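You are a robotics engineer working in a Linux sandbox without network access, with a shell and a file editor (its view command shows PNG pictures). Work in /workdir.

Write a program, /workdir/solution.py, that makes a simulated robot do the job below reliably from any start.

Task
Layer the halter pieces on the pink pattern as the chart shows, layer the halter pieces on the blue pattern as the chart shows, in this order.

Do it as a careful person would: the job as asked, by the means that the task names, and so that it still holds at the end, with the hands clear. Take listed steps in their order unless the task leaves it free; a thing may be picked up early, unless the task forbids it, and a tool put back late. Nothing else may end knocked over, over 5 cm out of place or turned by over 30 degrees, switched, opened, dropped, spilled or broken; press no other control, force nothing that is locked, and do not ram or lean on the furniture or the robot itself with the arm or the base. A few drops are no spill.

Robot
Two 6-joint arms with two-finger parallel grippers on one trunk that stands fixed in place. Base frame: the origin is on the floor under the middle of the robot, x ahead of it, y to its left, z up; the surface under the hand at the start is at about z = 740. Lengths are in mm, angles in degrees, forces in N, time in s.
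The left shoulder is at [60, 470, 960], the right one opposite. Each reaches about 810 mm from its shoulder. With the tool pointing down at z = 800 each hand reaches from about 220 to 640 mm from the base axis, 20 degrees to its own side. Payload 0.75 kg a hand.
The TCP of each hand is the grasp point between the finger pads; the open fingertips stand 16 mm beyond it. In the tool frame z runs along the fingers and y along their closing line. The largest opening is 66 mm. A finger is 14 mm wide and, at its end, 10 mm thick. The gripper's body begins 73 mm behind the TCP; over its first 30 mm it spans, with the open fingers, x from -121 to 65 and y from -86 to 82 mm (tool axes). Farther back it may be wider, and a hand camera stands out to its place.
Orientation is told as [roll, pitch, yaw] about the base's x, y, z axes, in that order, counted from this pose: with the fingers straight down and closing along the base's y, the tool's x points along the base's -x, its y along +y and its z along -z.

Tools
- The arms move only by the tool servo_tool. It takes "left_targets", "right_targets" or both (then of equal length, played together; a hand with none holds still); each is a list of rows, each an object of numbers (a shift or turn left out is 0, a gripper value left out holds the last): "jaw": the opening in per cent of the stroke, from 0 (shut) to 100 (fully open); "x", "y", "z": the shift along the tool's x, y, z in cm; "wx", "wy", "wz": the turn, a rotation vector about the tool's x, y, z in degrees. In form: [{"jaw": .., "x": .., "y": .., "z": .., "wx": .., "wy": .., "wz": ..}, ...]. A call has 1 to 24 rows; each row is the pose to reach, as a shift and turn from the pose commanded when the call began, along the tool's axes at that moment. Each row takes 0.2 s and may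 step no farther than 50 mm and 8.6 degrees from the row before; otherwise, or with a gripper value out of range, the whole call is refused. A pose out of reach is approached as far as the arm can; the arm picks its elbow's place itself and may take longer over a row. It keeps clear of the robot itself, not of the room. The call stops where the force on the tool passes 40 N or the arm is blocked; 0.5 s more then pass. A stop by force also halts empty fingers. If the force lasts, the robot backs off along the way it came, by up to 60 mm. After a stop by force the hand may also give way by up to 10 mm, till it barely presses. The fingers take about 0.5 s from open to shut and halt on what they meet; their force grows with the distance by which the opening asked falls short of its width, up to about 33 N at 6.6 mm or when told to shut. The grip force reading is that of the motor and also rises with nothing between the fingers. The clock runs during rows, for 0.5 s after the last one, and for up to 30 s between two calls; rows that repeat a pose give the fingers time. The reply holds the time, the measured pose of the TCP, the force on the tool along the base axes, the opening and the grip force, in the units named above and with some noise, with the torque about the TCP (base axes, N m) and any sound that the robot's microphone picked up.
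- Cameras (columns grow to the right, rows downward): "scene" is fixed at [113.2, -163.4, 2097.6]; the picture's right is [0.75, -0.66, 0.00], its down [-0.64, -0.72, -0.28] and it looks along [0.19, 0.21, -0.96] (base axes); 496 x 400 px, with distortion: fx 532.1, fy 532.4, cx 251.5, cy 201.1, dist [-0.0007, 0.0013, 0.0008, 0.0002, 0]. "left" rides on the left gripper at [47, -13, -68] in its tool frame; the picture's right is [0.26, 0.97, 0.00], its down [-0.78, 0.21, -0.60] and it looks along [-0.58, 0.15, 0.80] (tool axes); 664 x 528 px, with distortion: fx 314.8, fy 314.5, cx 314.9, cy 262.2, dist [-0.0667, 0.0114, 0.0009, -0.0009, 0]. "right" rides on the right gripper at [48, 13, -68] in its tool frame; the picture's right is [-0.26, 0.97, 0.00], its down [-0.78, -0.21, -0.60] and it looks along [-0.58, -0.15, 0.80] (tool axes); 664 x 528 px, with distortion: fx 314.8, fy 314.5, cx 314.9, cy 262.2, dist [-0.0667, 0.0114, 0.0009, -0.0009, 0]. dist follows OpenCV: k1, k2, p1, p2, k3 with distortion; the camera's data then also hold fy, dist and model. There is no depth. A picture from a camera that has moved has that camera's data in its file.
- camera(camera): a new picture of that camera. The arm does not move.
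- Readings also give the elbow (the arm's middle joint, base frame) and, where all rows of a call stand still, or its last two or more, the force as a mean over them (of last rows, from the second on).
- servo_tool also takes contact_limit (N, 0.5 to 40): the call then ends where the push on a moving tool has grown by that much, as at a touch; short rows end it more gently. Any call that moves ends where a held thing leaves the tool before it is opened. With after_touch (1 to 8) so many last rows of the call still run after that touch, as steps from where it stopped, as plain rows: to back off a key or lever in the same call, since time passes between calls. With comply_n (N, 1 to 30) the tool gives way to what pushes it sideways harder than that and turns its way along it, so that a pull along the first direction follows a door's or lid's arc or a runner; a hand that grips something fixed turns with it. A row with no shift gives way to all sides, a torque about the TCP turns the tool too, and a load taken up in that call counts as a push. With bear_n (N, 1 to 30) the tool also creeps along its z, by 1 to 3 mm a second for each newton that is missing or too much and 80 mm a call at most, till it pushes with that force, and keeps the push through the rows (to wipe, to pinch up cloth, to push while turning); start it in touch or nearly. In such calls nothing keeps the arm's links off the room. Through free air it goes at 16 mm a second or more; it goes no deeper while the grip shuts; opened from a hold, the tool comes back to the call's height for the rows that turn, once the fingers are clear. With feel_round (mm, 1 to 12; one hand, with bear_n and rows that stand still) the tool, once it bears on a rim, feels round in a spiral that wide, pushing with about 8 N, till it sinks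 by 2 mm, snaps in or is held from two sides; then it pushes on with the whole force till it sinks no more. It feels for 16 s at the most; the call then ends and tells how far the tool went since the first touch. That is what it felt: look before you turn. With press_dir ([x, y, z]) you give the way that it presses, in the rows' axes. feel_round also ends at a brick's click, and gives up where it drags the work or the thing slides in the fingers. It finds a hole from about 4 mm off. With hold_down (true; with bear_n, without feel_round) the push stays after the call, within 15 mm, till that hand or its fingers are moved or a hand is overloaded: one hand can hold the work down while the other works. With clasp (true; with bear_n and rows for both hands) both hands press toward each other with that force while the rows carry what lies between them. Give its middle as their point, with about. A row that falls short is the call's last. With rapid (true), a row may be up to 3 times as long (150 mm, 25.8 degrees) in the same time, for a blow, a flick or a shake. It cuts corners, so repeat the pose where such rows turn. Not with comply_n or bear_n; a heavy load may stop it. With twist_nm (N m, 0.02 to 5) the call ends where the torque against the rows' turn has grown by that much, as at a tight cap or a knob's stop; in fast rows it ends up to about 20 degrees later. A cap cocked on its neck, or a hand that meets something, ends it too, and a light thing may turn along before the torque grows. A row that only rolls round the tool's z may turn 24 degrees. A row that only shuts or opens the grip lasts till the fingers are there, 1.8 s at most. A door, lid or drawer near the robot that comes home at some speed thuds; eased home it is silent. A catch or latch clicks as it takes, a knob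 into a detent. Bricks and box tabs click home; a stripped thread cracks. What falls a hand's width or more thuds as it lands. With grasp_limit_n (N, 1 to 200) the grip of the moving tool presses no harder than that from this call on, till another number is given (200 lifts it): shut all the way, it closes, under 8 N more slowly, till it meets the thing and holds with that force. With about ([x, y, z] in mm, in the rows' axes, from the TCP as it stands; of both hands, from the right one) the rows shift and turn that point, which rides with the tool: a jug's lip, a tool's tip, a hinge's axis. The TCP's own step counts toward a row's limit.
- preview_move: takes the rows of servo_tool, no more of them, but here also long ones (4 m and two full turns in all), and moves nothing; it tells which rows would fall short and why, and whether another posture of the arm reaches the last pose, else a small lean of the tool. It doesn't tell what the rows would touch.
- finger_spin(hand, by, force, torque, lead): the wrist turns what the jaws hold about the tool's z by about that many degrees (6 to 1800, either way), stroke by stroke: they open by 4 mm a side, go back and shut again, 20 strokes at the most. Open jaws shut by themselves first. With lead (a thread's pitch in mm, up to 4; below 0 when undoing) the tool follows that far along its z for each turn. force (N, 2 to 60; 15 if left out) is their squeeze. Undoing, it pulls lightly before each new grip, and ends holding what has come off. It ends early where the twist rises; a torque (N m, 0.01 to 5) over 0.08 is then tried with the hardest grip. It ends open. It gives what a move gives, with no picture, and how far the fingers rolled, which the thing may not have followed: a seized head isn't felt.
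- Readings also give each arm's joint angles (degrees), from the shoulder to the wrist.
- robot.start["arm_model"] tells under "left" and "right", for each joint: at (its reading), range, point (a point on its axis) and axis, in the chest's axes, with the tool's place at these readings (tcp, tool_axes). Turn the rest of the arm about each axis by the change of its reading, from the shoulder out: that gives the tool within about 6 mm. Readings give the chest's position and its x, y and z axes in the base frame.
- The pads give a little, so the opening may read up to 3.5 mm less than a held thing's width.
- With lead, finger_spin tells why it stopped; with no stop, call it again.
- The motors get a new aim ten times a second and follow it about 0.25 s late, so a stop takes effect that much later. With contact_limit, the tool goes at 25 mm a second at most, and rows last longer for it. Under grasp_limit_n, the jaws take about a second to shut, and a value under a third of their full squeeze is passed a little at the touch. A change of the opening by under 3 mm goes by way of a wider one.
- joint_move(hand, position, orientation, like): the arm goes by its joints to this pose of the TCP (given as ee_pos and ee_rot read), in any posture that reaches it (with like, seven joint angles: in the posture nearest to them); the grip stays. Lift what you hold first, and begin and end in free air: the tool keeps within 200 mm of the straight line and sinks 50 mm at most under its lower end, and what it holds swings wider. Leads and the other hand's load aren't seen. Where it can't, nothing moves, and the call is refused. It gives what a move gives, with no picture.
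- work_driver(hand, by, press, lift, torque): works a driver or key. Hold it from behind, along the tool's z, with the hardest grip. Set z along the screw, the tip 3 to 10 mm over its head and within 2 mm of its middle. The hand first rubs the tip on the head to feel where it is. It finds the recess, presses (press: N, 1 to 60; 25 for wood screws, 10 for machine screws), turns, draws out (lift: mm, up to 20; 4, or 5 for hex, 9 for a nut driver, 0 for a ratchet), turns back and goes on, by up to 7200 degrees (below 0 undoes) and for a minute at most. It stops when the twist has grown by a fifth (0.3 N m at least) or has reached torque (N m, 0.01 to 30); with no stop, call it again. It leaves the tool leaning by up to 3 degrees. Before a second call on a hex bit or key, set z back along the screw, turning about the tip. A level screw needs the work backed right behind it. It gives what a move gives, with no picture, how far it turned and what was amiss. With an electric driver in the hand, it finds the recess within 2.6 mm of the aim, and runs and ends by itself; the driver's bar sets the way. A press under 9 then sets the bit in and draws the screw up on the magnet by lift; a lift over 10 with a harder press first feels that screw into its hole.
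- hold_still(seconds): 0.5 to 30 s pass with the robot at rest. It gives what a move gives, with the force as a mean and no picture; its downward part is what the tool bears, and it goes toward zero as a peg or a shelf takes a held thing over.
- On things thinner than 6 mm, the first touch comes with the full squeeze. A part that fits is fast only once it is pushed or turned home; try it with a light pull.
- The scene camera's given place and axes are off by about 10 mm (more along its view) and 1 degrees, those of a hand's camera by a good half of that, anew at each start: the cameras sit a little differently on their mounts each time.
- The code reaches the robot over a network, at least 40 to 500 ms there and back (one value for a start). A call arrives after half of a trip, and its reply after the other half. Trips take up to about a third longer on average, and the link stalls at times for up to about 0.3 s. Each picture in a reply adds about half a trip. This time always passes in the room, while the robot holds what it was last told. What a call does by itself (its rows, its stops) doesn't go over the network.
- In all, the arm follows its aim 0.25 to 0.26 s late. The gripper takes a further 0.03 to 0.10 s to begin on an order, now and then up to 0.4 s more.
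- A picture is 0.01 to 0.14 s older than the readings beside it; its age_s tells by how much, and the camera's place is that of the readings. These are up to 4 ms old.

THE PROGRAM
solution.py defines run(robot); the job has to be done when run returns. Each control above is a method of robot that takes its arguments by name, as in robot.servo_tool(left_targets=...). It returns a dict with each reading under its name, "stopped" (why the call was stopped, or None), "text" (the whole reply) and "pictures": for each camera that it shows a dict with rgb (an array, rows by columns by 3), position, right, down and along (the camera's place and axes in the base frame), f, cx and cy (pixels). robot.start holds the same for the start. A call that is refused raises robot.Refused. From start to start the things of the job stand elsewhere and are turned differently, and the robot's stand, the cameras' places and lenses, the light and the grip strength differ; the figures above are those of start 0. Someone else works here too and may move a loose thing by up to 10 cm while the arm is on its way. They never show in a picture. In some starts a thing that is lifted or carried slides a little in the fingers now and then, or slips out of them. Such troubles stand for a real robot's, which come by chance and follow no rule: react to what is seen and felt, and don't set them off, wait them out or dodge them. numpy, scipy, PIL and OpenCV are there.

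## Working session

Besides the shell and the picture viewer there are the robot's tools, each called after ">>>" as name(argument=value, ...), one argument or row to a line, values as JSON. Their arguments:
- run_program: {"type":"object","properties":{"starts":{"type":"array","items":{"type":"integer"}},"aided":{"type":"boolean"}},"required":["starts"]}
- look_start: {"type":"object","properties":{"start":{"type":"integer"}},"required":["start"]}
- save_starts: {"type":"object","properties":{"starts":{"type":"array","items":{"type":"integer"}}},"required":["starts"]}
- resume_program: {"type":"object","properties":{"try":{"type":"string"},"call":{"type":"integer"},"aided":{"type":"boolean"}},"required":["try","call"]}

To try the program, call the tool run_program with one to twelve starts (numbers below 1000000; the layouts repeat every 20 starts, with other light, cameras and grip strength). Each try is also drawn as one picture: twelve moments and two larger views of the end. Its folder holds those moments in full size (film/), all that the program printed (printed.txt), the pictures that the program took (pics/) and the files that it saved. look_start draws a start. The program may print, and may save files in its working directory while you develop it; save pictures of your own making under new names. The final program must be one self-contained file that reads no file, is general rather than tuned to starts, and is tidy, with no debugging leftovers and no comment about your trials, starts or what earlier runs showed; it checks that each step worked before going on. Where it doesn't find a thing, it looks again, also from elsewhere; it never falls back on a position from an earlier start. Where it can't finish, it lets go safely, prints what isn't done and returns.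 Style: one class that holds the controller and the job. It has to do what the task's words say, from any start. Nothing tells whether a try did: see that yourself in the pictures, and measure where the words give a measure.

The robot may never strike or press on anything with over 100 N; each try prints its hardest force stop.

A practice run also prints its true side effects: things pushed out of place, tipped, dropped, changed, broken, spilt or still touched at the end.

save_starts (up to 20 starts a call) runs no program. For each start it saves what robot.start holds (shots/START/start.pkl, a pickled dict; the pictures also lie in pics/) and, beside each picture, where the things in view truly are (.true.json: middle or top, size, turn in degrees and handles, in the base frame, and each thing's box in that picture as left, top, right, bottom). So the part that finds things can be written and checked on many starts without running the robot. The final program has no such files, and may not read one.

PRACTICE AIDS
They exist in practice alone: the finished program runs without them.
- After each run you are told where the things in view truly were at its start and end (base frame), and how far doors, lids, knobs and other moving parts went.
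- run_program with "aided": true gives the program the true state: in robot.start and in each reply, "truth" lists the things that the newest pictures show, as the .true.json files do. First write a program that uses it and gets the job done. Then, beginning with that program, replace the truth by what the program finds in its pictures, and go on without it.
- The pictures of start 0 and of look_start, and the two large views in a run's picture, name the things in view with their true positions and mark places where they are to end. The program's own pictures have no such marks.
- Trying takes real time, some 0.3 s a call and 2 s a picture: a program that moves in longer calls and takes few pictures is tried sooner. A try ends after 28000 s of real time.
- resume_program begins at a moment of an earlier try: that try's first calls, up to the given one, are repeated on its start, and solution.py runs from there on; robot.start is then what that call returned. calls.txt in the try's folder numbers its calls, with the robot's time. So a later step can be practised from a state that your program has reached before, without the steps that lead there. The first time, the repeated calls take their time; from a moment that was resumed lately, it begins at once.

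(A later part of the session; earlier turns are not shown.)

```bash
cd /workdir && sed -n 1,420p dev/p3.py
```

```text
    # ---------------------------------------------------------------- taking hold

    def can_reach(self, arm, place, axes):
        q, miss = self.solve(arm, place, axes, arm.aim)
        if miss > 1:
            return False
        row = self.row(arm.command, *self.chain(arm, q)[:2], arm.jaw)
        return "fall short" not in self.robot.preview_move(**{arm.name + "_targets": [row]})["text"]

    @staticmethod
    def stances(arm, point, yaw):
        """Skews from a yaw and pitches in which the hand reaches a point of the mat, the best first."""
        yaws, pitches = yaw + STANCES[:, 0], STANCES[:, 1]
        back = np.column_stack([np.sin(pitches) * np.cos(yaws), np.sin(pitches) * np.sin(yaws), np.cos(pitches)])
        return STANCES[np.linalg.norm(np.r_[point, MAT_Z] + WRIST * back - arm.points[1], axis=1) < REACH - 5]

    def land(self, arm, point, axes, floor=MAT_Z):
        """Lowers the fingertips till they bear lightly on the mat."""
        for height, step in ((14, 20), (8, 4), (3.5, 4)):
            stopped = self.move(arm, raised(point, floor + height), axes, step=step)
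            if stopped and self.tip_pose(arm)[0][2] > floor + 5:
                raise GiveUp(f"the {arm.name} hand was stopped: {stopped[:90]}")
            if height > 10:
                self.settle(arm, 1.5, 1)
        force = arm.name + "_wrist_force"
        free, give = self.state[force][2], np.clip((self.outward(arm, point)[0] / 330) ** 2, 0.6, 2.5)
        for _ in range(14):
            place, turn = self.tip_pose(arm)
            step = max(0.7 * (place[2] - floor - 0.5), give)
            arm.aim = arm.aim + self.solve(arm, place - step * UP, turn, arm.q)[0] - arm.q
            stopped = self.send(arm, [(*self.led(arm), arm.jaw)])
            height = self.tip_pose(arm)[0][2]
            if place[2] - height > 0.5 * step and height > floor + 1.5:
                free = self.state[force][2]
            if stopped or (self.state[force][2] - free > 4 and place[2] - height < 0.3 * step):
                return

    def stack_under(self, point):
        """The stack that open fingers at a point would come down on, if any."""
        for stack in self.stacks.values():
            border = placed(OUTLINE * SIZES[stack.colour], stack.pose).astype(np.float32)
            if cv2.pointPolygonTest(border, tuple(map(float, point)), True) > -6:
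                return stack
        return None

    def pinch(self, arm, thing, station, facing=1, corner=0):
        """Takes a piece by a corner, with a finger on the mat to either side, so that it rises between them.

        The hand faces the way the corner points, or with facing -1 the other way. Returns where it grips the piece.
        """
        soft, pose = thing.kind != "cup", joined(thing.pose, CORNERS[corner])
        apex, ahead = placed(APEX * SIZES[thing.kind], pose), turned([1, 0], pose[2])
        distance, bearing = self.outward(arm, apex)
        creep = turned([np.interp(distance, [400, 560, 660], [0.5, 2, 5]), 0], bearing)
        yaw = self.wound(arm, apex, pose[2] + (facing < 0) * np.pi)
        stances = self.stances(arm, apex - station * ahead, yaw) + [yaw, 0]
        if not len(stances):
            raise GiveUp(f"the {thing.kind} piece is out of reach")
        self.cross(arm, np.r_[max(apex[0], STAND_X + 70), apex[1], 860, stances[0]], jaw=48 if soft else STROKE, rest=0)
        for stance in stances:
            axes = tool_axes(*stance)
            edge = 6 * axes[:2, 2] @ ahead  # a leaning fingertip meets the cloth with its edge
            point = apex - (station - edge) * ahead - creep
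            if self.can_reach(arm, raised(point - [7, 0], MAT_Z - 4), axes):
                break
        else:
            raise GiveUp(f"the {thing.kind} piece lies too near the robot")
        self.travel(arm, np.r_[max(point[0], STAND_X + 50), point[1], 830, stance], np.r_[point, 789, stance], rest=0)

        stack = self.stack_under(point)
        if stack is None:
            self.land(arm, point, axes)
            miss = within(self.tip_pose(arm)[0][:2] - point - 0.6 * creep, np.r_[0, 0, pose[2]])
            if abs(miss[0]) > 2 or abs(miss[1]) > 3.5:
                point = point - 0.8 * turned(miss, pose[2])
                self.land(arm, point, axes)
        else:
            self.move(arm, raised(point + creep, self.top_of(stack) + 8), axes, step=10)
            self.move(arm, raised(point + creep, self.top_of(stack) + 1), axes, step=3)
            self.settle(arm)
        for count in range(5):
            self.grip(arm, 0, grasp_limit_n=200 if soft else 10)
            if count and self.state[arm.name + "_grasp_force"] > (14 if soft else 7):
                break
        place = self.tip_pose(arm)[0]
        stopped = self.move(arm, place + 14 * UP, axes, step=6)
        depth = (apex - place[:2]) @ ahead + edge
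        if stopped or depth < 4 or self.state[arm.name + "_opening"] < 0.8:
            self.move(arm, place + 4 * UP, axes, step=6)
            self.let_go(arm)
            raise GiveUp(f"the fingers got no firm hold of the {thing.kind} piece")
        arm.load, self.plan[thing.blob] = thing.kind, list(TONES).index("mat")
        return SimpleNamespace(at=within(place[:2], pose), skew=wrap(stance[0] - pose[2]), pitch=stance[1],
                               height=place[2] - (self.top_of(stack) if stack else MAT_Z))

    def let_go(self, arm, opening=30.0, forward=6.0, rise=45.0):
        """Opens, and draws the fingers up and a little the way the hand faces."""
        arm.load = None
        self.grip(arm, opening)
        away = raised(turned([forward, 0], arm.turn[0]), rise)
        self.travel(arm, np.r_[self.aimed(arm)[0] + away, arm.turn], step=12, rest=0)

    # ---------------------------------------------------------------- towing the gold

    @staticmethod
    def bent_track(start, bend, radius, run):
        """The poses of a piece that is towed round a bend and then straight on."""
        arc = radius * abs(bend)
        way = np.linspace(0, arc + run, 13)
        headings = start[2] + bend * np.minimum(way / max(arc, 1), 1)
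        middle = (headings[1:] + headings[:-1]) / 2
        steps = np.diff(way)[:, None] * np.column_stack([np.cos(middle), np.sin(middle)])
        return trailing(placed(AXLE, start) + np.vstack([[0, 0], np.cumsum(steps, axis=0)]), headings)

    @staticmethod
    def smooth_track(start, end):
        """The poses of a piece that is towed along a curve which runs out straight into a pose."""
        span = np.linalg.norm(placed(AXLE, end) - placed(AXLE, start))
        knots = np.array([placed(AXLE + [span * share, 0], pose)
                          for share, pose in ((0, start), (0.22, start), (-0.55, end), (-0.3, end), (0, end))])
        t = np.linspace(0, 1, 19)[:, None]
        for _ in range(4):
            ahead = np.diff(knots, axis=-2)
            knots = knots[..., :-1, :] + t[..., None] * ahead
        return trailing(knots[:, 0], np.unwrap(np.r_[start[2], np.arctan2(ahead[:, 0, 1], ahead[:, 0, 0])])[1:])

    def room_for(self, piece):
        """How far each cell of the plan is from anything but bare mat and from any other piece; the mat's bounds."""
        own = ndimage.binary_dilation(piece.blob, iterations=3)
        taken = np.any([thing.blob for kind in LAYERS for thing in self.things(kind)], axis=0) & ~own
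        bare, free = (ndimage.distance_transform_edt(area) * PLAN_CELL for area in (self.shows("mat") | own, ~taken))
        low, high = np.percentile(self.cells[bare > 4], [0.2, 99.8], axis=0) + [[-6], [6]]
        return SimpleNamespace(bare=bare, free=free, low=low, high=high)

    @staticmethod
    def lack(distances, points, wanted):
        """The share of the room wanted round some points that is missing."""
        cells = np.moveaxis((points - PLAN_CORNER) / PLAN_CELL, -1, 0)
        return np.mean(np.clip(1 - ndimage.map_coordinates(distances, cells, order=1) / wanted, 0, 1), axis=-1)

    @staticmethod
    def too_near(pose):
        """The cost of taking a piece by a corner that lies close to the stand."""
        return 50 * max(STAND_X + 32 + 45 * abs(np.sin(pose[2])) - placed(APEX, pose)[0], 0)

    def rate(self, room, corner, track, flip=False):
        """A tow by a corner with the hand that suits it best, the pose in which it leaves the piece, and its cost."""
        last = joined(track[-1], [-2 * APEX[0] - FLIP_GAIN, 0, np.pi]) if flip else track[-1]
        swept = along(BODY, np.vstack([track, last]))
        grip, hands = placed(APEX, track[0]), along(np.array([[FLIP_LEAD if flip else TOW_LEAD, 0]]), track)[:, 0]
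        cost = (900 * self.lack(room.free, swept[-1], 10) + 1200 * self.lack(room.free, swept, 6).max()
                + 300 * self.lack(room.bare, placed(FINGER_ROOM, track[0]), 10)
                + 20 * np.abs(swept - np.clip(swept, room.low, room.high)).sum(2).mean(1).max()
                + 8 * max(min(STAND_X + 36, hands[0, 0]) - hands[:, 0].min(), 0)
                + self.too_near(track[0]) + 150 * (flip and corner != 0))
        points = np.vstack([grip, hands, placed(APEX, last) if flip else hands[-1]])
        headings, options = np.r_[track[0, 2], track[:, 2], track[-1, 2]], []
        for arm in self.arms.values():
            x, y = (points - arm.points[1, :2]).T
            distance = np.hypot(x, y)
            strain = (flip * 0.5 * max(distance[-1] - 570, 0) + 2 * max(distance.max() - 640, 0)
                      + 2 * max(190 - distance.min(), 0))
            for facing in (1, -1):
                yaws = headings + (facing < 0) * np.pi
                twist, stances = np.abs(np.unwrap(wrap(yaws - np.arctan2(y, x)))), self.stances(arm, grip, yaws[0])
                if len(stances) and twist[0] < WRIST_TURN - 0.1 and twist.max() < WRIST_TURN + 0.2:
                    awkward = facing > 0 if flip else facing < 0 and corner != 0
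                    options.append((strain + 100 * np.abs(stances[0]).sum() + 3 * twist.max()
                                    + 200 * max(twist.max() - WRIST_TURN, 0) + 120 * awkward, arm.name, facing))
        strain, hand, facing = min(options, default=(np.inf, HANDS[0], 1))
        return SimpleNamespace(arm=self.arms[hand], facing=facing, corner=corner, track=track, flip=flip, home=False,
                               result=joined(last, inverse(CORNERS[-corner if flip else corner])), cost=cost + strain)

    def way_home(self, room, pose, stack):
        """The best tow from a pose onto a stack. Only a long and nearly straight one brings a piece in line."""
        tows = []
        for corner in (1, -1):
            track = self.smooth_track(joined(pose, CORNERS[corner]), joined(stack.pose, CORNERS[corner]))
            steps = np.linalg.norm(np.diff(along(AXLE[None], track)[:, 0], axis=0), axis=1) + 1e-3
            curvature = np.abs(np.diff(track[:, 2]) / steps).max()
            tow = self.rate(room, corner, track) if curvature < 1 / 25 else SimpleNamespace(cost=np.inf)
            tow.cost += 8000 * max(curvature - 1 / 300, 0) + 0.6 * max(170 - steps.sum(), 0) + 0.05 * steps.sum()
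            tow.home = True
            tows.append(tow)
        return min(tows, key=lambda tow: tow.cost)

    def next_tow(self, piece, stack):
        """Tows a piece home if it can; else turns it over or shifts it, to where it has a good way on."""
        room, upside_down = self.room_for(piece), piece.face == "glitter"
        flip = upside_down and self.too_near(piece.pose) < FAIR_TOW
        best = SimpleNamespace(cost=np.inf) if upside_down else self.way_home(room, piece.pose, stack)
        if best.cost < FAIR_TOW:
            return best
        tows = []
        for corner in (0, 1, -1):
            for bend, radius, run in itertools.product(np.radians(np.arange(-108, 109, 12)), (70, 140, 280), range(0, 280, 20)):
                if radius * abs(bend) + run < 300 and (bend or radius == 70):
                    tow = self.rate(room, corner, self.bent_track(joined(piece.pose, CORNERS[corner]), bend, radius, run), flip)
                    tow.cost += 25 * abs(bend) + 0.03 * run + (0 if flip else FAIR_TOW)
                    tows.append(tow)
        for tow in sorted(tows, key=lambda tow: tow.cost):
            if tow.cost > best.cost:
                break
            if upside_down and not flip:
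                tow.cost += self.too_near(tow.result - [16, 0, 0]) + 100 * abs(wrap(tow.result[2] - piece.pose[2]))
            else:
                tow.cost += self.way_home(room, tow.result, stack).cost
            best = min(best, tow, key=lambda tow: tow.cost)
        if best.cost == np.inf:
            raise GiveUp("there is no way to tow the gold piece")
        return best

    def tow(self, piece, tow, stack):
        """Drags a piece by a lifted corner; then turns it like a page if it is to be turned, and lets the corner fall."""
        arm, track = tow.arm, tow.track
        self.park(self.other(arm))
        hold = self.pinch(arm, piece, station=7.0, facing=tow.facing, corner=tow.corner)
        yaw = arm.turn[0] - wrap(hold.skew, np.pi) - track[0, 2]

        def over(pose, back, height, lean):
            pitch = hold.pitch if lean is None else -tow.facing * np.radians(lean)
            return np.r_[placed(hold.at - [back, 0], pose), MAT_Z + height, yaw + pose[2], pitch]

        if tow.flip:
            self.travel(arm, *[over(pose, slack(FLIP_HEIGHT), FLIP_HEIGHT, pitch) for pose, pitch in
                               zip(track[::2], tow.facing * np.degrees(hold.pitch) * np.linspace(-1, 0.5, 7).clip(None, 0))], step=11, rest=2)
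            arc = ((-30, 68, 0.25), (30, 62, 0.75), (60, 45, 1), (85, 28, 1))
            self.travel(arm, *[over(track[-1], hold.at[0] + APEX[0] + past, height, FLIP_LEAN * share)
                               for past, height, share in arc], step=10)
            self.let_go(arm, opening=50, forward=-30 * tow.facing, rise=42)
            return

        # A corner that is only lifted and pulled makes a ridge behind it; peeled back first, it leaves the cloth flat.
        peel = ((25, 25, None), (60, 45, 10), (90, 50, 20), (50, 50, 25))
        self.travel(arm, *[over(track[0], *stop) for stop in peel], step=11, rest=0)
        height, lift = self.choice("height", TOW_HEIGHT), 3 * tow.home
        self.travel(arm, *[over(pose, slack(height), height + lift, TOW_LEAN) for pose in track[::2]], step=11, rest=2)
        self.peek(arm, tow, hold, stack)
        peel = ((45, 60), (self.choice("depth", 85), 56), (45, 55), (slack(TOW_HEIGHT) + 3, TOW_HEIGHT))
        self.travel(arm, *[over(track[-1], back, z + lift, TOW_LEAN) for back, z in peel], step=10, rest=2)
        self.settle(arm)
        self.peek(arm, tow, hold, stack)
        self.let_go(arm, opening=16, forward=0)

    def peek(self, *_):
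        pass

    def choice(self, name, value):
        return value

    # ---------------------------------------------------------------- laying

    def find_stack(self, view, stack):
        """Finds a stack again by its pattern's rim, or first by its top if it has been moved."""
        def rim_near(pose):
            return self.fit_outline(view, stack.colour, SIZES[stack.colour], pose, self.rim_height(view), (6, 4, 2.5, 2, 2))

        self.draw_plan(view)
        found = rim_near(stack.pose)
        for top in self.things(LAYERS[stack.layers - 1] if stack.layers else stack.colour) if found.fit < 0.45 else []:
            if np.linalg.norm(top.middle - stack.pose[:2]) < 130:
                moved = rim_near(self.fit_thing(view, top, stack.pose[2], self.top_of(stack)).pose)
                found = max(found, moved, key=lambda fitted: fitted.fit)
        if found.fit > 0.45 and self.worst_miss(found.pose, stack) > 5:
            stack.pose = found.pose

    def watch(self, arm, stack, ahead=0.0, aside=152.0):
        """Sets the other hand's camera beside a stack. Returns a function that takes a view from there."""
        eye = self.other(arm)
        x, y = placed([ahead - 74, -aside * arm.side], stack.pose)
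        forward = max(STAND_X + 60 - x, 0)
        self.cross(eye, [x + forward, y, 941, 0, (ahead + forward) / 250, arm.side * np.arctan(aside / 215)], jaw=STROKE, rest=2)
        first = self.look(eye)
        self.find_stack(first, stack)
        return lambda: self.view_of(eye, self.robot.camera(camera=eye.name)["pictures"][eye.name], first.place, first.axes)

    @staticmethod
    def worst_miss(pose, stack):
        return np.linalg.norm(within(placed(OUTLINE, pose), stack.pose) - OUTLINE, axis=1).max()

    def draw_in(self, arm, hold, stack):
        """Spreads a hanging piece by dragging it over the stand's top, and draws it from there toward the stack."""
        def on_axis(x, z, pitch=0.0):
            y = stack.pose[1] + (x - stack.pose[0]) * np.tan(stack.pose[2])
            return np.array([x, y, z, stack.pose[2] + hold.skew, pitch])

        self.travel(arm, on_axis(STAND_X + 90, CARRY_Z), on_axis(STAND_X + 75, STAND_Z + 94), step=20, rest=0)
        self.travel(arm, on_axis(STAND_X + 40, STAND_Z + 60), on_axis(STAND_X - 60, STAND_Z + 60), step=10)
        take_view = self.watch(arm, stack)

        # The piece's base must leave the stand before its middle lies down, so the hand stays higher for a near stack.
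        pitch, home = max(hold.pitch, np.radians(-12)), placed(hold.at, stack.pose)[0]
        high = np.interp(home, [STAND_X + 170, STAND_X + 215], [22, 0])
        self.travel(arm, on_axis(STAND_X + 5, STAND_Z + 58), on_axis(STAND_X + 45, STAND_Z + 32),
                    on_axis(STAND_X + 75, STAND_Z - 13 + high), on_axis(STAND_X + 130, STAND_Z - 37 + high, pitch),
                    on_axis(max(home - 52 - slack(self.lay_height), STAND_X + 147),
                            self.top_of(stack) + max(self.lay_height, 9 + high * 0.7), pitch), step=9, rest=2)
        return take_view

    def steer(self, arm, hold, face, stack, take_view, corner, last_height):
        """Drags a piece home on a stack, swinging the hand out to bring its base in line. Returns its last fit."""
        floor, grip, goal = self.top_of(stack), np.array([hold.at[0] + 3, 0]), joined(stack.pose, CORNERS[corner])
        length, home = grip[0] - AXLE[0], AXLE[0] - 1.2
        axle = within(self.tip_pose(arm)[0][:2], goal) * [1, 0] - [length, 0]
        rests = [32, 18, 8, 2, 0, 0]
        while True:
            tip = self.tip_pose(arm)[0]
            way = tip[:2] - placed(axle, goal)
            angle, lift = np.arctan2(way[1], way[0]), tip[2] - floor
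            guess = np.r_[tip[:2] - turned([hold.at[0] - slack(lift), 0], angle), angle]
            found = self.fit_held(take_view(), face, stack, corner, guess, lift)
            axle, held = within(placed([AXLE, grip], found.pose if found.fit > 0.2 else guess), goal)
            short = home - axle[0]
            rests = [rest for rest in rests if rest < max(short - 3, 1)]
            if not rests or (len(rests) == 1 and short < 1 and abs(held[1]) < 1):
                return found
            rest = rests.pop(0)
            swing = np.clip(-axle[1] * (length / max(short - 4, 8) - 0.5), -22, 22) if rest > 2 else 0.0
            lead = np.sqrt(length ** 2 - min(abs(swing - axle[1]), 60) ** 2)
            first, last = axle[0] + np.clip(short - rest, 0, 3), max(home - rest, axle[0])
            height = max(last_height, 9) if rest > 2 else last_height
            stops = [np.r_[tip[:2] + turned([x + lead + slack(lift) - slack(z), swing] - held, goal[2]), floor + z, arm.turn]
                     for x, z in ((first, (lift + height) / 2), (last, height))]
            self.travel(arm, *stops, step=5, rest=2)

    def lay(self, arm, piece, stack):
        """Takes a piece of cloth to a stack, and lets go only when it lies flat and in place there."""
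        hold = self.pinch(arm, piece, station=8.0)
        self.lay_height = self.choice("lay", 5.0)
        for allowed in (3.2, 3.8, 4.5, 6.0):
            place, (yaw, pitch, _) = self.aimed(arm)[0], arm.turn
            peel = ((15, 21, 1), (40, 71, 0.7), (60, CARRY_Z - place[2], 0.3))
            self.travel(arm, *[np.r_[place + raised(turned([-back, 0], yaw - hold.skew), rise), yaw, pitch * share]
                               for back, rise, share in peel], step=14, rest=0)
            found = self.steer(arm, hold, piece.face, stack, self.draw_in(arm, hold, stack), 0, self.lay_height)
            if found.fit > 0.5 and found.filled > 0.85 and self.worst_miss(found.pose, stack) < allowed:
                break
        self.let_go(arm, forward=0)

    @staticmethod
    def cup_place(stack):
        return np.r_[placed(0.7 * (1 - SIZES["cup"]) * CENTROID, stack.pose), stack.pose[2]]

    def set_cup(self, arm, cup, stack):
        """Carries the cup level, and sets it down in the middle of a stack."""
        size, hold = SIZES["cup"], self.pinch(arm, cup, station=10.0)
        self.travel(arm, np.r_[self.aimed(arm)[0][:2], 850, arm.turn], step=15, rest=0)
        take_view = self.watch(arm, stack)
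        goal = self.cup_place(stack)
        floor = self.top_of(stack) + hold.height
        stop = np.r_[placed(hold.at, goal), floor + 7, goal[2] + hold.skew, hold.pitch]
        self.travel(arm, stop + [0, 0, 850 - stop[2], 0, 0], stop + [0, 0, 25, 0, 0], step=25, rest=0)
        self.travel(arm, stop, step=6, rest=2)
        self.settle(arm)
        z = self.tip_pose(arm)[0][2] - hold.height + 2
        found = self.fit_outline(take_view(), "cup", size, goal, lambda *_: z, (14, 7, 3, 2, 2), (-size * APEX, 80))
        self.travel(arm, stop - [0, 0, 3, 0, 0], step=3)
        self.let_go(arm, opening=60, forward=0)

    # ---------------------------------------------------------------- truing up

    def stroke(self, point, way, floor):
        """Rolls a hand over, sets the side of one fingertip lightly on a piece, and slides the piece a little."""
        arm = self.nearest_arm(point)
        self.park(self.other(arm))
        self.cross(arm, np.r_[max(point[0], STAND_X + 70), point[1], 880], jaw=STROKE, rest=0)
        for side in (1, -1) if way[1] > 0 else (-1, 1):
            roll = -side * np.radians(44)
            at = raised(point, floor) - self.leaned(arm, raised(point, floor), 0, 0, roll) @ [0, side * (STROKE / 2 + 10), -1.2]
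            axes = self.leaned(arm, at, 0, 0, roll)
            if all(self.can_reach(arm, at + raised(end - [5, 0], -2), axes) for end in (0 * way, way)):
                break
        else:
            raise GiveUp("the piece lies too near the robot")
        self.travel(arm, np.r_[at + 45 * UP, 0, 0, roll], np.r_[at + 13 * UP, 0, 0, roll], step=20)
        self.settle(arm, 1, 2)
        for height in (7, 3.5):
            self.move(arm, at + height * UP, axes, step=4)
        give = np.clip((self.outward(arm, point)[0] / 330) ** 2, 0.6, 2.5)
        forces = [self.state[arm.name + "_wrist_force"][2]]
        for _ in range(14):
            start = self.nudge(arm, -np.clip(give / 1.5, 0.6, 1.0) * UP)
            forces.append(self.state[arm.name + "_wrist_force"][2])
            if len(forces) > 3 and (forces[-2:] > np.median(forces[:-2]) + [1.2, 3]).all():
                break
        count, rise = int(np.linalg.norm(way) / 3) + 1, 0.0
        for done in range(1, count + 1):
            moved = self.nudge(arm, raised(way / count, rise)) - start
            lag = (way * done / count - moved[:2]) @ unit(way)
            rise = give / 2 if lag > 5 else -moved[2] if moved[2] > 0.4 and lag < 2 else 0.0
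        for rise in (1.5 * give, 1.5 * give, 3):
            self.nudge(arm, rise * UP)
        self.move(arm, self.aimed(arm)[0] + 40 * UP, step=12, touching=True)

    def view_stack(self, stack):
        view = self.look_at(self.nearest_arm(stack.pose[:2]), placed(CENTROID, stack.pose))
        self.find_stack(view, stack)
        return view

    def true_up(self, kind, stack):
        """Looks how a piece of cloth lies on a stack, and strokes its corners into place. Returns whether they are."""
        z = self.top_of(stack) + CLOTH_THICKNESS
        for allowed in (4.0, 4.5, 5.0, 5.5, 7.0):
            corners = self.find_corners(self.view_stack(stack), FACES[kind][-1], stack.pose, z)[0]
            if corners is None:
                return False
            goals = placed(TIPS, stack.pose)
            misses = np.linalg.norm(goals - corners, axis=1)
            if misses.max() < allowed or misses.max() > 30 or allowed > 6:
                return misses.max() < allowed
            worst = np.argmax(misses + 0.4 * ((goals - corners) * unit(goals - goals.mean(0))).sum(1))
            self.stroke(corners[worst] + 26 * unit(corners.mean(0) - corners[worst]),
                        (goals - corners)[worst] / max(1, misses[worst] / 20), z)

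    def cup_sits(self, stack):
        size, z = SIZES["cup"], self.top_of(stack) + CLOTH_THICKNESS
        view, goal = self.view_stack(stack), self.cup_place(stack)
        found = self.fit_outline(view, "cup", size, goal, lambda *_: z)
        return found.fit > 0.45 and np.linalg.norm(placed(OUTLINE * size, found.pose) - placed(OUTLINE * size, goal), axis=1).max() < 12
```

```bash
cd /workdir && sed -n 421,900p dev/p3.py; cat dev/dbg.py; cat dev/ed.py
```

```text
    # ---------------------------------------------------------------- the job

    def choose(self, kind, stack):
        """The loose thing of a kind that belongs to a stack: as many as are needed, and of them the nearest to it."""
        others = [other for other in self.stacks.values() if other is not stack and kind in LAYERS[other.layers:]]
        for _ in range(2):
            found = self.loose(kind)[:1 + len(others)]
            if len(found) > len(others):
                break
            self.survey()
        if not found:
            raise GiveUp(f"no loose {kind} piece is to be seen")
        return min(found, key=lambda thing: np.linalg.norm(thing.middle - stack.pose[:2])
                   - sum(np.linalg.norm(thing.middle - other.pose[:2]) for other in others))

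    def add_layer(self, stack):
        kind = LAYERS[stack.layers]
        near, heading, trouble = self.choose(kind, stack).middle, stack.pose[2], None
        for _ in range(6):
            home = placed(APEX, stack.pose)
            try:
                piece = self.locate(kind, near, heading)
                near, heading = piece.middle, piece.pose[2]
                if kind == "gold":
                    tow = self.next_tow(piece, stack)
                    self.tow(piece, tow, stack)
                    near, heading = placed(CENTROID, tow.result), tow.result[2]
                    if not tow.home:
                        continue
                else:
                    arm = self.nearest_arm(placed(APEX * SIZES[kind], piece.pose), home)
                    self.park(self.other(arm))
                    (self.set_cup if kind == "cup" else self.lay)(arm, piece, stack)
                if self.cup_sits(stack) if kind == "cup" else self.true_up(kind, stack):
                    stack.layers += 1
                    return
                trouble = "it did not come to lie flat and in place"
            except GiveUp as reason:
                trouble = reason
                self.free_hands()
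                self.survey()
            near = self.choose(kind, stack).middle
        raise GiveUp(trouble or "it would not turn over")

    def free_hands(self):
        """Sets down what a hand still holds, over the mat, and takes both hands out of the way."""
        for arm in sorted(self.arms.values(), key=lambda arm: not arm.load):
            self.start_afresh(arm)
            if arm.load and self.state[arm.name + "_opening"] > 0.6 and self.aimed(arm)[0][2] > MAT_Z + 75:
                x, y = np.maximum(self.aimed(arm)[0][:2], [STAND_X + 130, -np.inf])
                self.cross(arm, np.r_[x, y, 900, arm.turn], rest=0)
                self.travel(arm, np.r_[x + 40, y, 830], np.r_[x + 110, y, 790], step=15)
            if arm.load or arm.jaw < 20:
                self.let_go(arm)
            self.park(arm)

    def run(self):
        try:
            self.survey(first=True)
            for colour in PATTERNS:
                pattern = self.locate(colour, self.choose_pattern(colour).middle)
                self.stacks[colour] = SimpleNamespace(colour=colour, pose=pattern.pose, layers=0)
            for stack in self.stacks.values():
                while stack.layers < len(LAYERS):
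                    self.add_layer(stack)
        except (GiveUp, self.robot.Refused) as reason:
            print(f"Stopped: {reason}.")
        try:
            self.free_hands()
        except (GiveUp, self.robot.Refused) as reason:
            print(f"The hands may not be clear: {reason}.")
        for colour in PATTERNS:
            missing = LAYERS[self.stacks[colour].layers if colour in self.stacks else 0:]
            print(f"Not done on the {colour} pattern: {', '.join(missing)}." if missing else f"The {colour} pattern is layered.")

    def choose_pattern(self, colour):
        if not self.loose(colour):
            self.survey()
        if not self.loose(colour):
            raise GiveUp(f"the {colour} pattern is not to be seen")
        return self.loose(colour)[0]


def run(robot):
    HalterJob(robot).run()


# ======== development layer
import pickle, time, traceback
np.set_printoptions(precision=1, suppress=True, linewidth=170)
_log = open('log.txt', 'w')
def log(*a): _log.write(' '.join(str(x) for x in a) + '\n'); _log.flush()
PAL = np.array([[60,120,60],[0,215,255],[0,128,128],[255,255,255],[150,190,240],[40,40,40],[200,100,255],[255,150,60],[128,0,128]], np.uint8)
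class Spy:
    def __init__(s, robot): s.r = robot; s.start = robot.start; s.truth = robot.start.get('truth'); s.Refused = robot.Refused
    def camera(s, **k):
        r = s.r.camera(**k); s.truth = r.get('truth'); return r
    def __getattr__(s, n): return getattr(s.r, n)
deg = lambda a: round(float(np.degrees(a)), 1)
LIMIT = 1300; KEEP_ON = True; CHOICES = dict(early=[True, False], lay=[5.0, 14.0])
class Dbg(HalterJob):
    n = 0; cur = None; lands = 0
    def t(s): return int(s.state['time_s'])
    def keep(s, view, tag, **more):
        s.n += 1; cv2.imwrite(f'x_{s.n:03d}_{tag}_{view.arm.name}.png', view.picture['rgb'][:, :, ::-1])
        pic = {k: v for k, v in view.picture.items() if k != 'rgb'}
        pickle.dump(dict(pic=pic, place=view.place, axes=view.axes, hand=view.arm.name, shift=view.arm.expected[21:], truth=s.robot.truth, stacks={k: vars(v).copy() for k, v in s.stacks.items()}, **more), open(f'x_{s.n:03d}_{tag}_{view.arm.name}.pkl', 'wb'))
    def plan_pic(s, tag): s.n += 1; cv2.imwrite(f'p_{s.n:03d}_{tag}.png', PAL[s.plan][::-1, ::-1]); np.save(f'p_{s.n:03d}_{tag}.npy', s.plan.astype(np.int8))
    def true(s, name, near):
        ts = [x for x in s.robot.truth or [] if name in x['name']]
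        return min(ts, key=lambda x: np.linalg.norm(np.array(x['centre'][:2]) - near)) if ts else None
    def send(s, arm, poses, **o):
        r = super().send(arm, poses, **o)
        if 'out of reach' in s.state['text']: log('  SHORT', s.state['text'].split('out of reach')[1].split('\n')[0][35:200])
        if r: log('  STOP', arm.name, s.t(), r[:130], s.tip_pose(arm)[0])
        return r
    def grip(s, arm, opening, **o):
        super().grip(arm, opening, **o); s.gs = getattr(s, 'gs', 0) + bool(s.state['stopped'])
        if s.state['stopped'] and 'passed its limit at 40' not in s.state['stopped']: log('  GRIPSTOP', s.state['stopped'][:120])
    def survey(s, first=False):
        super().survey(first); s.plan_pic('survey')
        log('survey', s.t(), [len(a.sightings) for a in s.arms.values()], [a.expected[15:17] for a in s.arms.values()], ' '.join(f"{k[:4]}{len(s.loose(k))}" for k in SIZES))
    def look_at(s, *a, **k): s.cur = super().look_at(*a, **k); return s.cur
    def locate(s, kind, near, heading=0.0, arm=None):
        n0 = s.t()
        if n0 > LIMIT: raise TimeoutError
        try: t = super().locate(kind, near, heading, arm)
        finally: s.keep(s.cur, 'see' + kind)
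        log(f' see {t.face} {s.cur.arm.name[0]} {t.pose[:2]} {deg(t.pose[2])} fit {t.fit:.2f} {t.filled:.2f} t{n0}'); return t
    def pinch(s, arm, thing, station, facing=1, corner=0):
        s.gs = 0; s.lands = 0; h = super().pinch(arm, thing, station, facing, corner)
        log(f"  pinch {arm.name[0]} {h.at - APEX*SIZES[thing.kind]} h {h.height:.1f} pitch {deg(h.pitch)} skew {deg(wrap(h.skew, np.pi))} o {s.state[arm.name + '_opening']} lands {s.lands} stops {s.gs}"); return h
    def land(s, *a): s.lands += 1; super().land(*a)
    def next_tow(s, piece, stack):
        t = super().next_tow(piece, stack); s.plan_pic('lane'); tr = t.track
        log('  tow', 'home' if t.home else 'flip' if t.flip else 'shift', t.arm.name[0], 'corner', t.corner, 'facing', t.facing, 'bend', deg(tr[-1][2] - tr[0][2]), 'cost', round(t.cost), 'to', t.result[:2], deg(wrap(t.result[2]))); return t
    def tow(s, piece, tow, stack):
        s.towed = tow; s.tv = None; super().tow(piece, tow, stack)
    def choice(s, name, value):
        if not hasattr(s, 'rng'): s.rng = np.random.default_rng(int(s.robot.start['pictures']['left']['rgb'].sum()))
        vs = CHOICES.get(name, [value]); v = vs[s.rng.integers(len(vs))]; log('  choice', name, v); return v
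    tv = None
    def peek(s, arm, tow, hold, stack):
        if not tow.home: return
        if s.tv is None: s.tv = s.watch(arm, stack, ahead=90.0 * (np.sin(tow.track[-1, 2]) * arm.side < 0), aside=210.0)
        goal, tip = tow.track[-1], s.tip_pose(arm)[0]; lift = tip[2] - s.top_of(stack); s.trail = []
        f = s.fit_held(s.tv(), 'plain', stack, tow.corner, goal, lift)
        log('  peek', *s.trail, 'hand', within(tip[:2], f.pose) - [hold.at[0] - slack(lift), 0], f'lean {np.degrees(np.arccos(-s.tip_pose(arm)[1][2, 2])):.0f} pic {s.n}')
    def fit_held(s, view, face, stack, corner, guess, lift):
        f = super().fit_held(view, face, stack, corner, guess, lift); s.keep(view, 'held' + face, guess=guess, lift=lift, face=face, colour=stack.colour, corner=corner); s.fh = face, stack, corner, f.pose, lift
        a, g = within([placed(AXLE, f.pose), placed([70, 0], f.pose)], joined(stack.pose, CORNERS[corner])); s.trail.append(f"{a[0] + 45:.0f}/{a[1]:+.1f}/{g[1]:+.0f} f{f.fit*100:.0f},{f.filled*100:.0f}"); return f
    def steer(s, arm, hold, face, stack, take_view, *a):
        s.trail = []; s.tv = take_view
        try: return super().steer(arm, hold, face, stack, take_view, *a)
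        finally: log('  steer', ' | '.join(s.trail))
    def find_stack(s, view, stack):
        p = stack.pose.copy(); s.keep(view, 'stack'); super().find_stack(view, stack); s.rimfit = s.last.fit
        if np.linalg.norm(p[:2] - stack.pose[:2]) > 1.5 or abs(p[2] - stack.pose[2]) > 0.015: log('  stack moved', stack.pose[:2] - p[:2], deg(stack.pose[2] - p[2]), f'{s.rimfit:.2f}')
    def fit_outline(s, view, face, size, *a, **k):
        s.last = super().fit_outline(view, face, size, *a, **k)
        if face == 'cup' and len(a) > 3: s.keep(view, 'heldcup', z=a[1](0, 0), goal=a[0]); log(f"  cupheld {within(s.last.pose[:2], a[0])} {deg(s.last.pose[2] - a[0][2])} f {s.last.fit:.2f} {s.last.filled:.2f}")
        return s.last
    def tr(s, kind, stack):
        t = s.true(kind, stack.pose[:2]); p = s.true(stack.colour, stack.pose[:2])
        return f"true {np.array(t['centre'][:2]) - p['centre'][:2] + [17, 0]} top {t['top_z']:.0f}" if t and p else ''
    def find_corners(s, view, face, pose, z):
        c, fit = super().find_corners(view, face, pose, z); whole = s.fit_outline(view, face, 1.0, pose, lambda *_: z)
        log(f"LIES {s.st.colour} {face}", None if c is None else (c - placed(TIPS, pose)).round().astype(int).tolist(), f"f {fit:.2f} whole {whole.fit:.2f} rim {s.rimfit:.2f} {s.tr(s.kind, s.st)} pic {s.n}"); return c, fit
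    def stroke(s, point, way, floor):
        log('  stroke', within(point, s.st.pose), way); super().stroke(point, way, floor)
    def true_up(s, kind, stack):
        s.kind, s.st = kind, stack; ok = super().true_up(kind, stack); log('RESULT', stack.colour, kind, ok, s.t()); return ok or KEEP_ON
    def cup_sits(s, stack):
        ok = super().cup_sits(stack); f = s.last
        log(f"RESULT {stack.colour} cup {ok} {within(f.pose[:2], s.cup_place(stack))} {deg(f.pose[2] - stack.pose[2])} f {f.fit:.2f} {s.tr('cup', stack)} t{s.t()}"); return ok or KEEP_ON
    def free_hands(s):
        e = traceback.format_exc()
        if 'GiveUp' in e or 'Dropped' in e: log('TROUBLE', e.strip().split('\n')[-1][-170:])
        super().free_hands()
def run(robot):
    try: Dbg(Spy(robot)).run()
    except Exception: log(traceback.format_exc()[-900:])
class F:
    def __init__(s, name): s.name = '/workdir/dev/' + name; s.t = open(s.name).read()
    def sub(s, a, b):
        assert s.t.count(a) == 1, (s.t.count(a), a); s.t = s.t.replace(a, b); return s
    def cut(s, start, end, new=''):
        i = s.t.index(start); j = s.t.index(end, i); s.t = s.t[:i] + new + s.t[j:]; return s
    def save(s): open(s.name, 'w').write(s.t)
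```

```bash
cd /workdir && cat dev/e26.py; cat dev/lg.sh; ls runs | tail -24; cat runs/032_*3/log.txt 2>/dev/null | head -60; ls runs/032_*3 | head -80
```

```text
class Ex(Dbg):
    def discard(s, kind, near, to):
        piece = s.locate(kind, near); arm = s.nearest_arm(placed(APEX, piece.pose), to); s.park(s.other(arm))
        s.pinch(arm, piece, 8.0); p = s.aimed(arm)[0]
        s.travel(arm, np.r_[p[0] - 60, p[1], 920], np.r_[to[0] - 60, to[1], 920], np.r_[to[0] + 40, to[1], 790], step=35, rest=0); s.let_go(arm)
    def true_up(s, kind, stack):
        s.kind, s.st = kind, stack; s.find_corners(s.view_stack(stack), 'plain', stack.pose, PATTERN_Z + 1.4); return True
    def run(s):
        s.survey(first=True)
        for colour in PATTERNS: s.stacks[colour] = SimpleNamespace(colour=colour, pose=s.locate(colour, s.choose_pattern(colour).middle).pose, layers=0)
        pink, blue = s.stacks.values()
        s.add_layer(pink)
        s.discard('lining', (pink.pose + blue.pose)[:2] / 2 - [17, 0], blue.pose[:2] - [17, 165])
        s.add_layer(blue)
CHOICES = dict(height=[42., 56.], depth=[120, 145]); LIMIT = 480
def run(robot):
    try: Ex(Spy(robot)).run()
    except TimeoutError: pass
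    except Exception: log(traceback.format_exc()[-700:])
# lg.sh run starts... : a short log
r=$1; shift
for s in "$@"; do echo "== $s"; grep -v "^ see \(pink\|blue\|mesh\|lining\|cup\)\|survey\|^  stroke\|steer\|stack moved\|cupheld\|before release${X:+\\|$X}" runs/${r}_start$s/log.txt | sed 's/ f[0-9]*,[0-9]*//g; s/ pitch 0.0 skew -\?0.0//; s/ lands 1//; s/ stops [0-9]//; s/ rim [0-9.]*//; s/<run_path>.//; s/  */ /g' | cut -c1-130; done
030_start3
030_start4
030_start5
030_start6
030_start8
030_start9
031_start0
031_start1
031_start12
031_start15
031_start16
031_start2
031_start3
031_start4
032_start0
032_start1
032_start12
032_start15
032_start19
032_start2
032_start4
032_start5
032_start6
032_start7ls: cannot access 'runs/032_*3': No such file or directory
```

```bash
cd /workdir && cat tmp/t.py; cat tmp/ls.py
```

```text
import sys, os, time; sys.path[:0]=['/workdir','/workdir/dev']
d = f'/workdir/tmp/w{sys.argv[1]}'; os.system(f'rm -rf {d}; mkdir -p {d}'); os.chdir(d)
import solution as m, fake, numpy as np
r=fake.Fake(int(sys.argv[1]),m)
m.HalterJob.find_fingertips=lambda *a:1
t0=time.time(); m.run(r); print(open('log.txt').read()); print(r.t, r.calls, r.pics, time.time()-t0)
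import sys,re
for s in sys.argv[2:]:
    cur=None
    for l in open(f'runs/{sys.argv[1]}_start{s}/log.txt'):
        if l.startswith(' see '): kind=l.split()[1]; cur=[] if kind in('mesh','lining') else None; done=False
        if cur is None: continue
        if 'pinch' in l: pin=re.sub(r'\s+',' ',l[7:]).split(' h ')[0]+' p'+l.split('pitch ')[1].split('.')[0]
        if 'choice' in l: ch=l.split()[-1][:-2]
        if 'steer' in l:
            p=l.strip()[6:].split(' | '); cur.append(p[0].split()[0].rsplit('/',1)[0]+'>'+p[-1].replace(' ',''))
        if l.startswith('LIES') and not done:
            done=True; print(s,kind[:4],pin,ch,' '.join(cur),'=>',re.sub(' ','',l.split(' f ')[0].split(None,3)[3]),l.split('top ')[1][:3])
```

```bash
cd /workdir && cat runs/032_start4/log.txt | cut -c1-170; ls runs/032_start4 | tr '\n' ' '; grep -h "tow " runs/032_*/log.txt | cut -c1-120
```

```text
survey 65 [8, 8] [array([0., 0.]), array([0., 0.])] gold2 mesh2 lini2 cup2 pink1 blue1
 see pink l [311.7 139.5] 0.0 fit 0.88 1.00 t65
 see blue r [ 311.8 -206.5] -0.0 fit 0.88 1.00 t72
 see glitter l [312.1 312.7] 180.0 fit 0.94 1.00 t79
  tow flip l corner 0 facing -1 bend 48.0 cost 116 to [361.3 352. ] 48.0
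  pinch l [-5.8 -1.2] h 0.1 pitch 0.0 skew 0.0 o 1.7 lands 1 stops 1
 see plain l [363.  341.8] 49.1 fit 0.98 1.00 t119
  tow home l corner -1 facing 1 bend -49.1 cost 38 to [311.7 139.5] 0.0
  pinch l [-5.3 -0.7] h 0.0 pitch 0.0 skew 0.0 o 1.4 lands 1 stops 1
  choice height 42.0
  peek -2/-8.2/+7 f39,45 hand [-0.6 -3.3] lean 29 pic 9
  choice depth 145
  peek 1/-8.1/+7 f39,44 hand [-4.8 -4.8] lean 30 pic 10
LIES pink plain [[0, 14], [-6, -1], [9, 2]] f 0.96 whole 0.86 rim 0.65 true [0. 4.] top 758 pic 11
 see lining r [311.9 -33.5] -0.0 fit 0.88 1.00 t177
  pinch r [-8.1 -0.5] h -0.5 pitch 0.0 skew 0.0 o 1.5 lands 1 stops 1
 see glitter r [488.5 -33.6] 179.8 fit 0.84 1.00 t210
  tow flip r corner 0 facing -1 bend 60.0 cost 168 to [352.9 -65.8] 59.8
  pinch r [-5.6  0.3] h 0.0 pitch 0.0 skew -0.0 o 2.0 lands 1 stops 1
 see plain r [343.2 -66.8] 48.1 fit 0.62 0.85 t252
  tow shift r corner 0 facing 1 bend 0.0 cost 196 to [369.9 -37. ] 48.1
  pinch r [-8.3 -0.9] h -0.4 pitch 0.0 skew 0.0 o 1.0 lands 1 stops 0
  choice height 42.0
  choice depth 145
 see plain r [371.  -45.8] 41.5 fit 0.82 1.00 t303
  tow home r corner -1 facing 1 bend -41.5 cost 46 to [ 311.8 -206.5] -0.0
  pinch r [-6.9  0.7] h -0.3 pitch 0.0 skew 0.0 o 1.9 lands 1 stops 1
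  choice height 42.0
  peek -0/-2.7/-1 f59,85 hand [-1.6 -0.3] lean 29 pic 20
  choice depth 145
  peek -3/-3.6/-2 f55,76 hand [-1.5  3. ] lean 30 pic 21
LIES blue plain [[-5, 7], [-5, -2], [4, 2]] f 0.90 whole 0.57 rim 0.71 true [-2.  2.] top 758 pic 22
calls.txt film film.png log.txt p_001_survey.npy p_001_survey.png p_005_lane.npy p_005_lane.png p_007_lane.npy p_007_lane.png p_014_lane.npy p_014_lane.png p_016_lane.npy p_016_lane.png p_018_lane.npy p_018_lane.png pics printed.txt solution.py x_002_seepink_left.pkl x_002_seepink_left.png x_003_seeblue_right.pkl x_003_seeblue_right.png x_004_seegold_left.pkl x_004_seegold_left.png x_006_seegold_left.pkl x_006_seegold_left.png x_008_stack_right.pkl x_008_stack_right.png x_009_heldplain_right.pkl x_009_heldplain_right.png x_010_heldplain_right.pkl x_010_heldplain_right.png x_011_stack_left.pkl x_011_stack_left.png x_012_seelining_right.pkl x_012_seelining_right.png x_013_seegold_right.pkl x_013_seegold_right.png x_015_seegold_right.pkl x_015_seegold_right.png x_017_seegold_right.pkl x_017_seegold_right.png x_019_stack_left.pkl x_019_stack_left.png x_020_heldplain_left.pkl x_020_heldplain_left.png x_021_heldplain_left.pkl x_021_heldplain_left.png x_022_stack_right.pkl x_022_stack_right.png   tow flip l corner 0 facing -1 bend 48.0 cost 115 to [413.8 506.9] 48.0
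  tow home l corner -1 facing 1 bend -51.7 cost 41 to [364.  294.6] 0.0
  tow flip l corner 0 facing -1 bend 48.0 cost 117 to [358.7 353.6] 48.1
  tow home l corner -1 facing 1 bend -47.9 cost 42 to [309.  141.3] 0.1
  tow flip r corner 0 facing -1 bend 12.0 cost 180 to [398.6 -53.7] 12.1
  tow home r corner -1 facing 1 bend -11.0 cost 30 to [ 309.3 -204.9] -0.1
  tow flip l corner 0 facing -1 bend 48.0 cost 134 to [355.4 449.8] 47.9
  tow home l corner -1 facing 1 bend -47.7 cost 43 to [305.7 237.7] -0.0
  tow flip l corner 0 facing -1 bend 0.0 cost 127 to [431.6  64.6] -0.1
  tow home l corner -1 facing 1 bend -3.1 cost 144 to [ 305.9 -108.3] -0.0
  tow flip l corner 0 facing -1 bend 48.0 cost 110 to [408.9 453.9] 48.1
  tow home l corner -1 facing 1 bend -49.1 cost 41 to [359.4 241.4] 0.0
  tow flip l corner 0 facing -1 bend -12.0 cost 177 to [477.7  87. ] -12.0
  tow home l corner -1 facing 1 bend 9.1 cost 110 to [ 359.4 -104.6] -0.1
  tow shift l corner 1 facing 1 bend 0.0 cost 158 to [290.9 314.8] -180.0
  tow flip l corner 0 facing -1 bend 60.0 cost 139 to [316.7 352.9] 57.5
  tow home l corner -1 facing 1 bend -55.1 cost 165 to [258.5 192.4] 0.0
  tow flip r corner 0 facing -1 bend -24.0 cost 215 to [443.2   9.4] -24.0
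  tow home r corner -1 facing 1 bend 29.1 cost 103 to [ 258.6 -153.6] -0.1
  tow flip l corner 0 facing -1 bend 48.0 cost 141 to [361.4 502.2] 48.1
  tow home l corner -1 facing 1 bend -47.5 cost 45 to [311.9 289.7] -0.0
  tow flip l corner 0 facing -1 bend 48.0 cost 116 to [361.3 352. ] 48.0
  tow home l corner -1 facing 1 bend -49.1 cost 38 to [311.7 139.5] 0.0
  tow flip r corner 0 facing -1 bend 60.0 cost 168 to [352.9 -65.8] 59.8
  tow shift r corner 0 facing 1 bend 0.0 cost 196 to [369.9 -37. ] 48.1
  tow home r corner -1 facing 1 bend -41.5 cost 46 to [ 311.8 -206.5] -0.0
  tow flip l corner 0 facing -1 bend 48.0 cost 117 to [363.3 356.2] 47.8
  tow home l corner -1 facing 1 bend -47.7 cost 41 to [313.5 144.1] 0.0
  tow flip r corner 0 facing -1 bend 12.0 cost 178 to [403.1 -51. ] 12.2
  tow home r corner -1 facing 1 bend -13.6 cost 53 to [ 313.7 -202. ] -0.1
  tow flip l corner 0 facing -1 bend 48.0 cost 115 to [359.6 355.8] 48.0
  tow home l corner -1 facing 1 bend -35.6 cost 36 to [310.1 143.3] 0.0
  tow shift l corner 0 facing 1 bend 84.0 cost 450 to [341.  341.2] 86.6
  tow home l corner -1 facing 1 bend -88.9 cost 184 to [310.1 143.3] 0.0
  tow flip r corner 0 facing -1 bend 60.0 cost 180 to [351.3 -62.2] 59.9
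  tow home r corner -1 facing 1 bend -59.0 cost 279 to [ 310.1 -202.7] -0.1
  tow shift r corner 0 facing 1 bend 12.0 cost 292 to [377.4  20. ] 71.6
  tow flip l corner 0 facing -1 bend 48.0 cost 141 to [361.1 501.3] 48.0
  tow home l corner -1 facing 1 bend -48.7 cost 43 to [311.5 288.9] 0.0
```

```bash
cd /workdir && cat dev/mont.py; python dev/mont.py 2>&1 | tail -2; python - <<'E'
import cv2,numpy as np
ims=[cv2.imread(f'runs/032_start4/p_{n}_lane.png') for n in ('014','016')]+[cv2.imread('runs/032_start5/'+sorted(f for f in __import__('os').listdir('runs/032_start5') if 'lane.png' in f)[k]) for k in (2,3)]
im=np.vstack([np.hstack([i[:,100:600] for i in ims[:2]]),np.hstack([i[:,100:600] for i in ims[2:]])])
cv2.imwrite('tmp/a.png',im)
E
```

```text
import sys,cv2,numpy as np,glob,os
# usage: mont.py out cols scale files...
out,cols,scale=sys.argv[1],int(sys.argv[2]),float(sys.argv[3])
ims=[]
for f in sys.argv[4:]:
    a=cv2.imread(f)
    if 'left' in os.path.basename(f) or 'right' in os.path.basename(f): a=cv2.rotate(a,cv2.ROTATE_180)
    a=cv2.resize(a,(int(664*scale),int(528*scale)),interpolation=cv2.INTER_AREA if scale<1 else cv2.INTER_CUBIC)
    cv2.putText(a,os.path.basename(f)[:-4],(4,16),0,0.5,(0,255,255),1)
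    ims.append(a)
while len(ims)%cols: ims.append(np.zeros_like(ims[0]))
cv2.imwrite(out,np.vstack([np.hstack(ims[i:i+cols]) for i in range(0,len(ims),cols)]))
                   ~~~~~~~~^^^
IndexError: list index out of range
```

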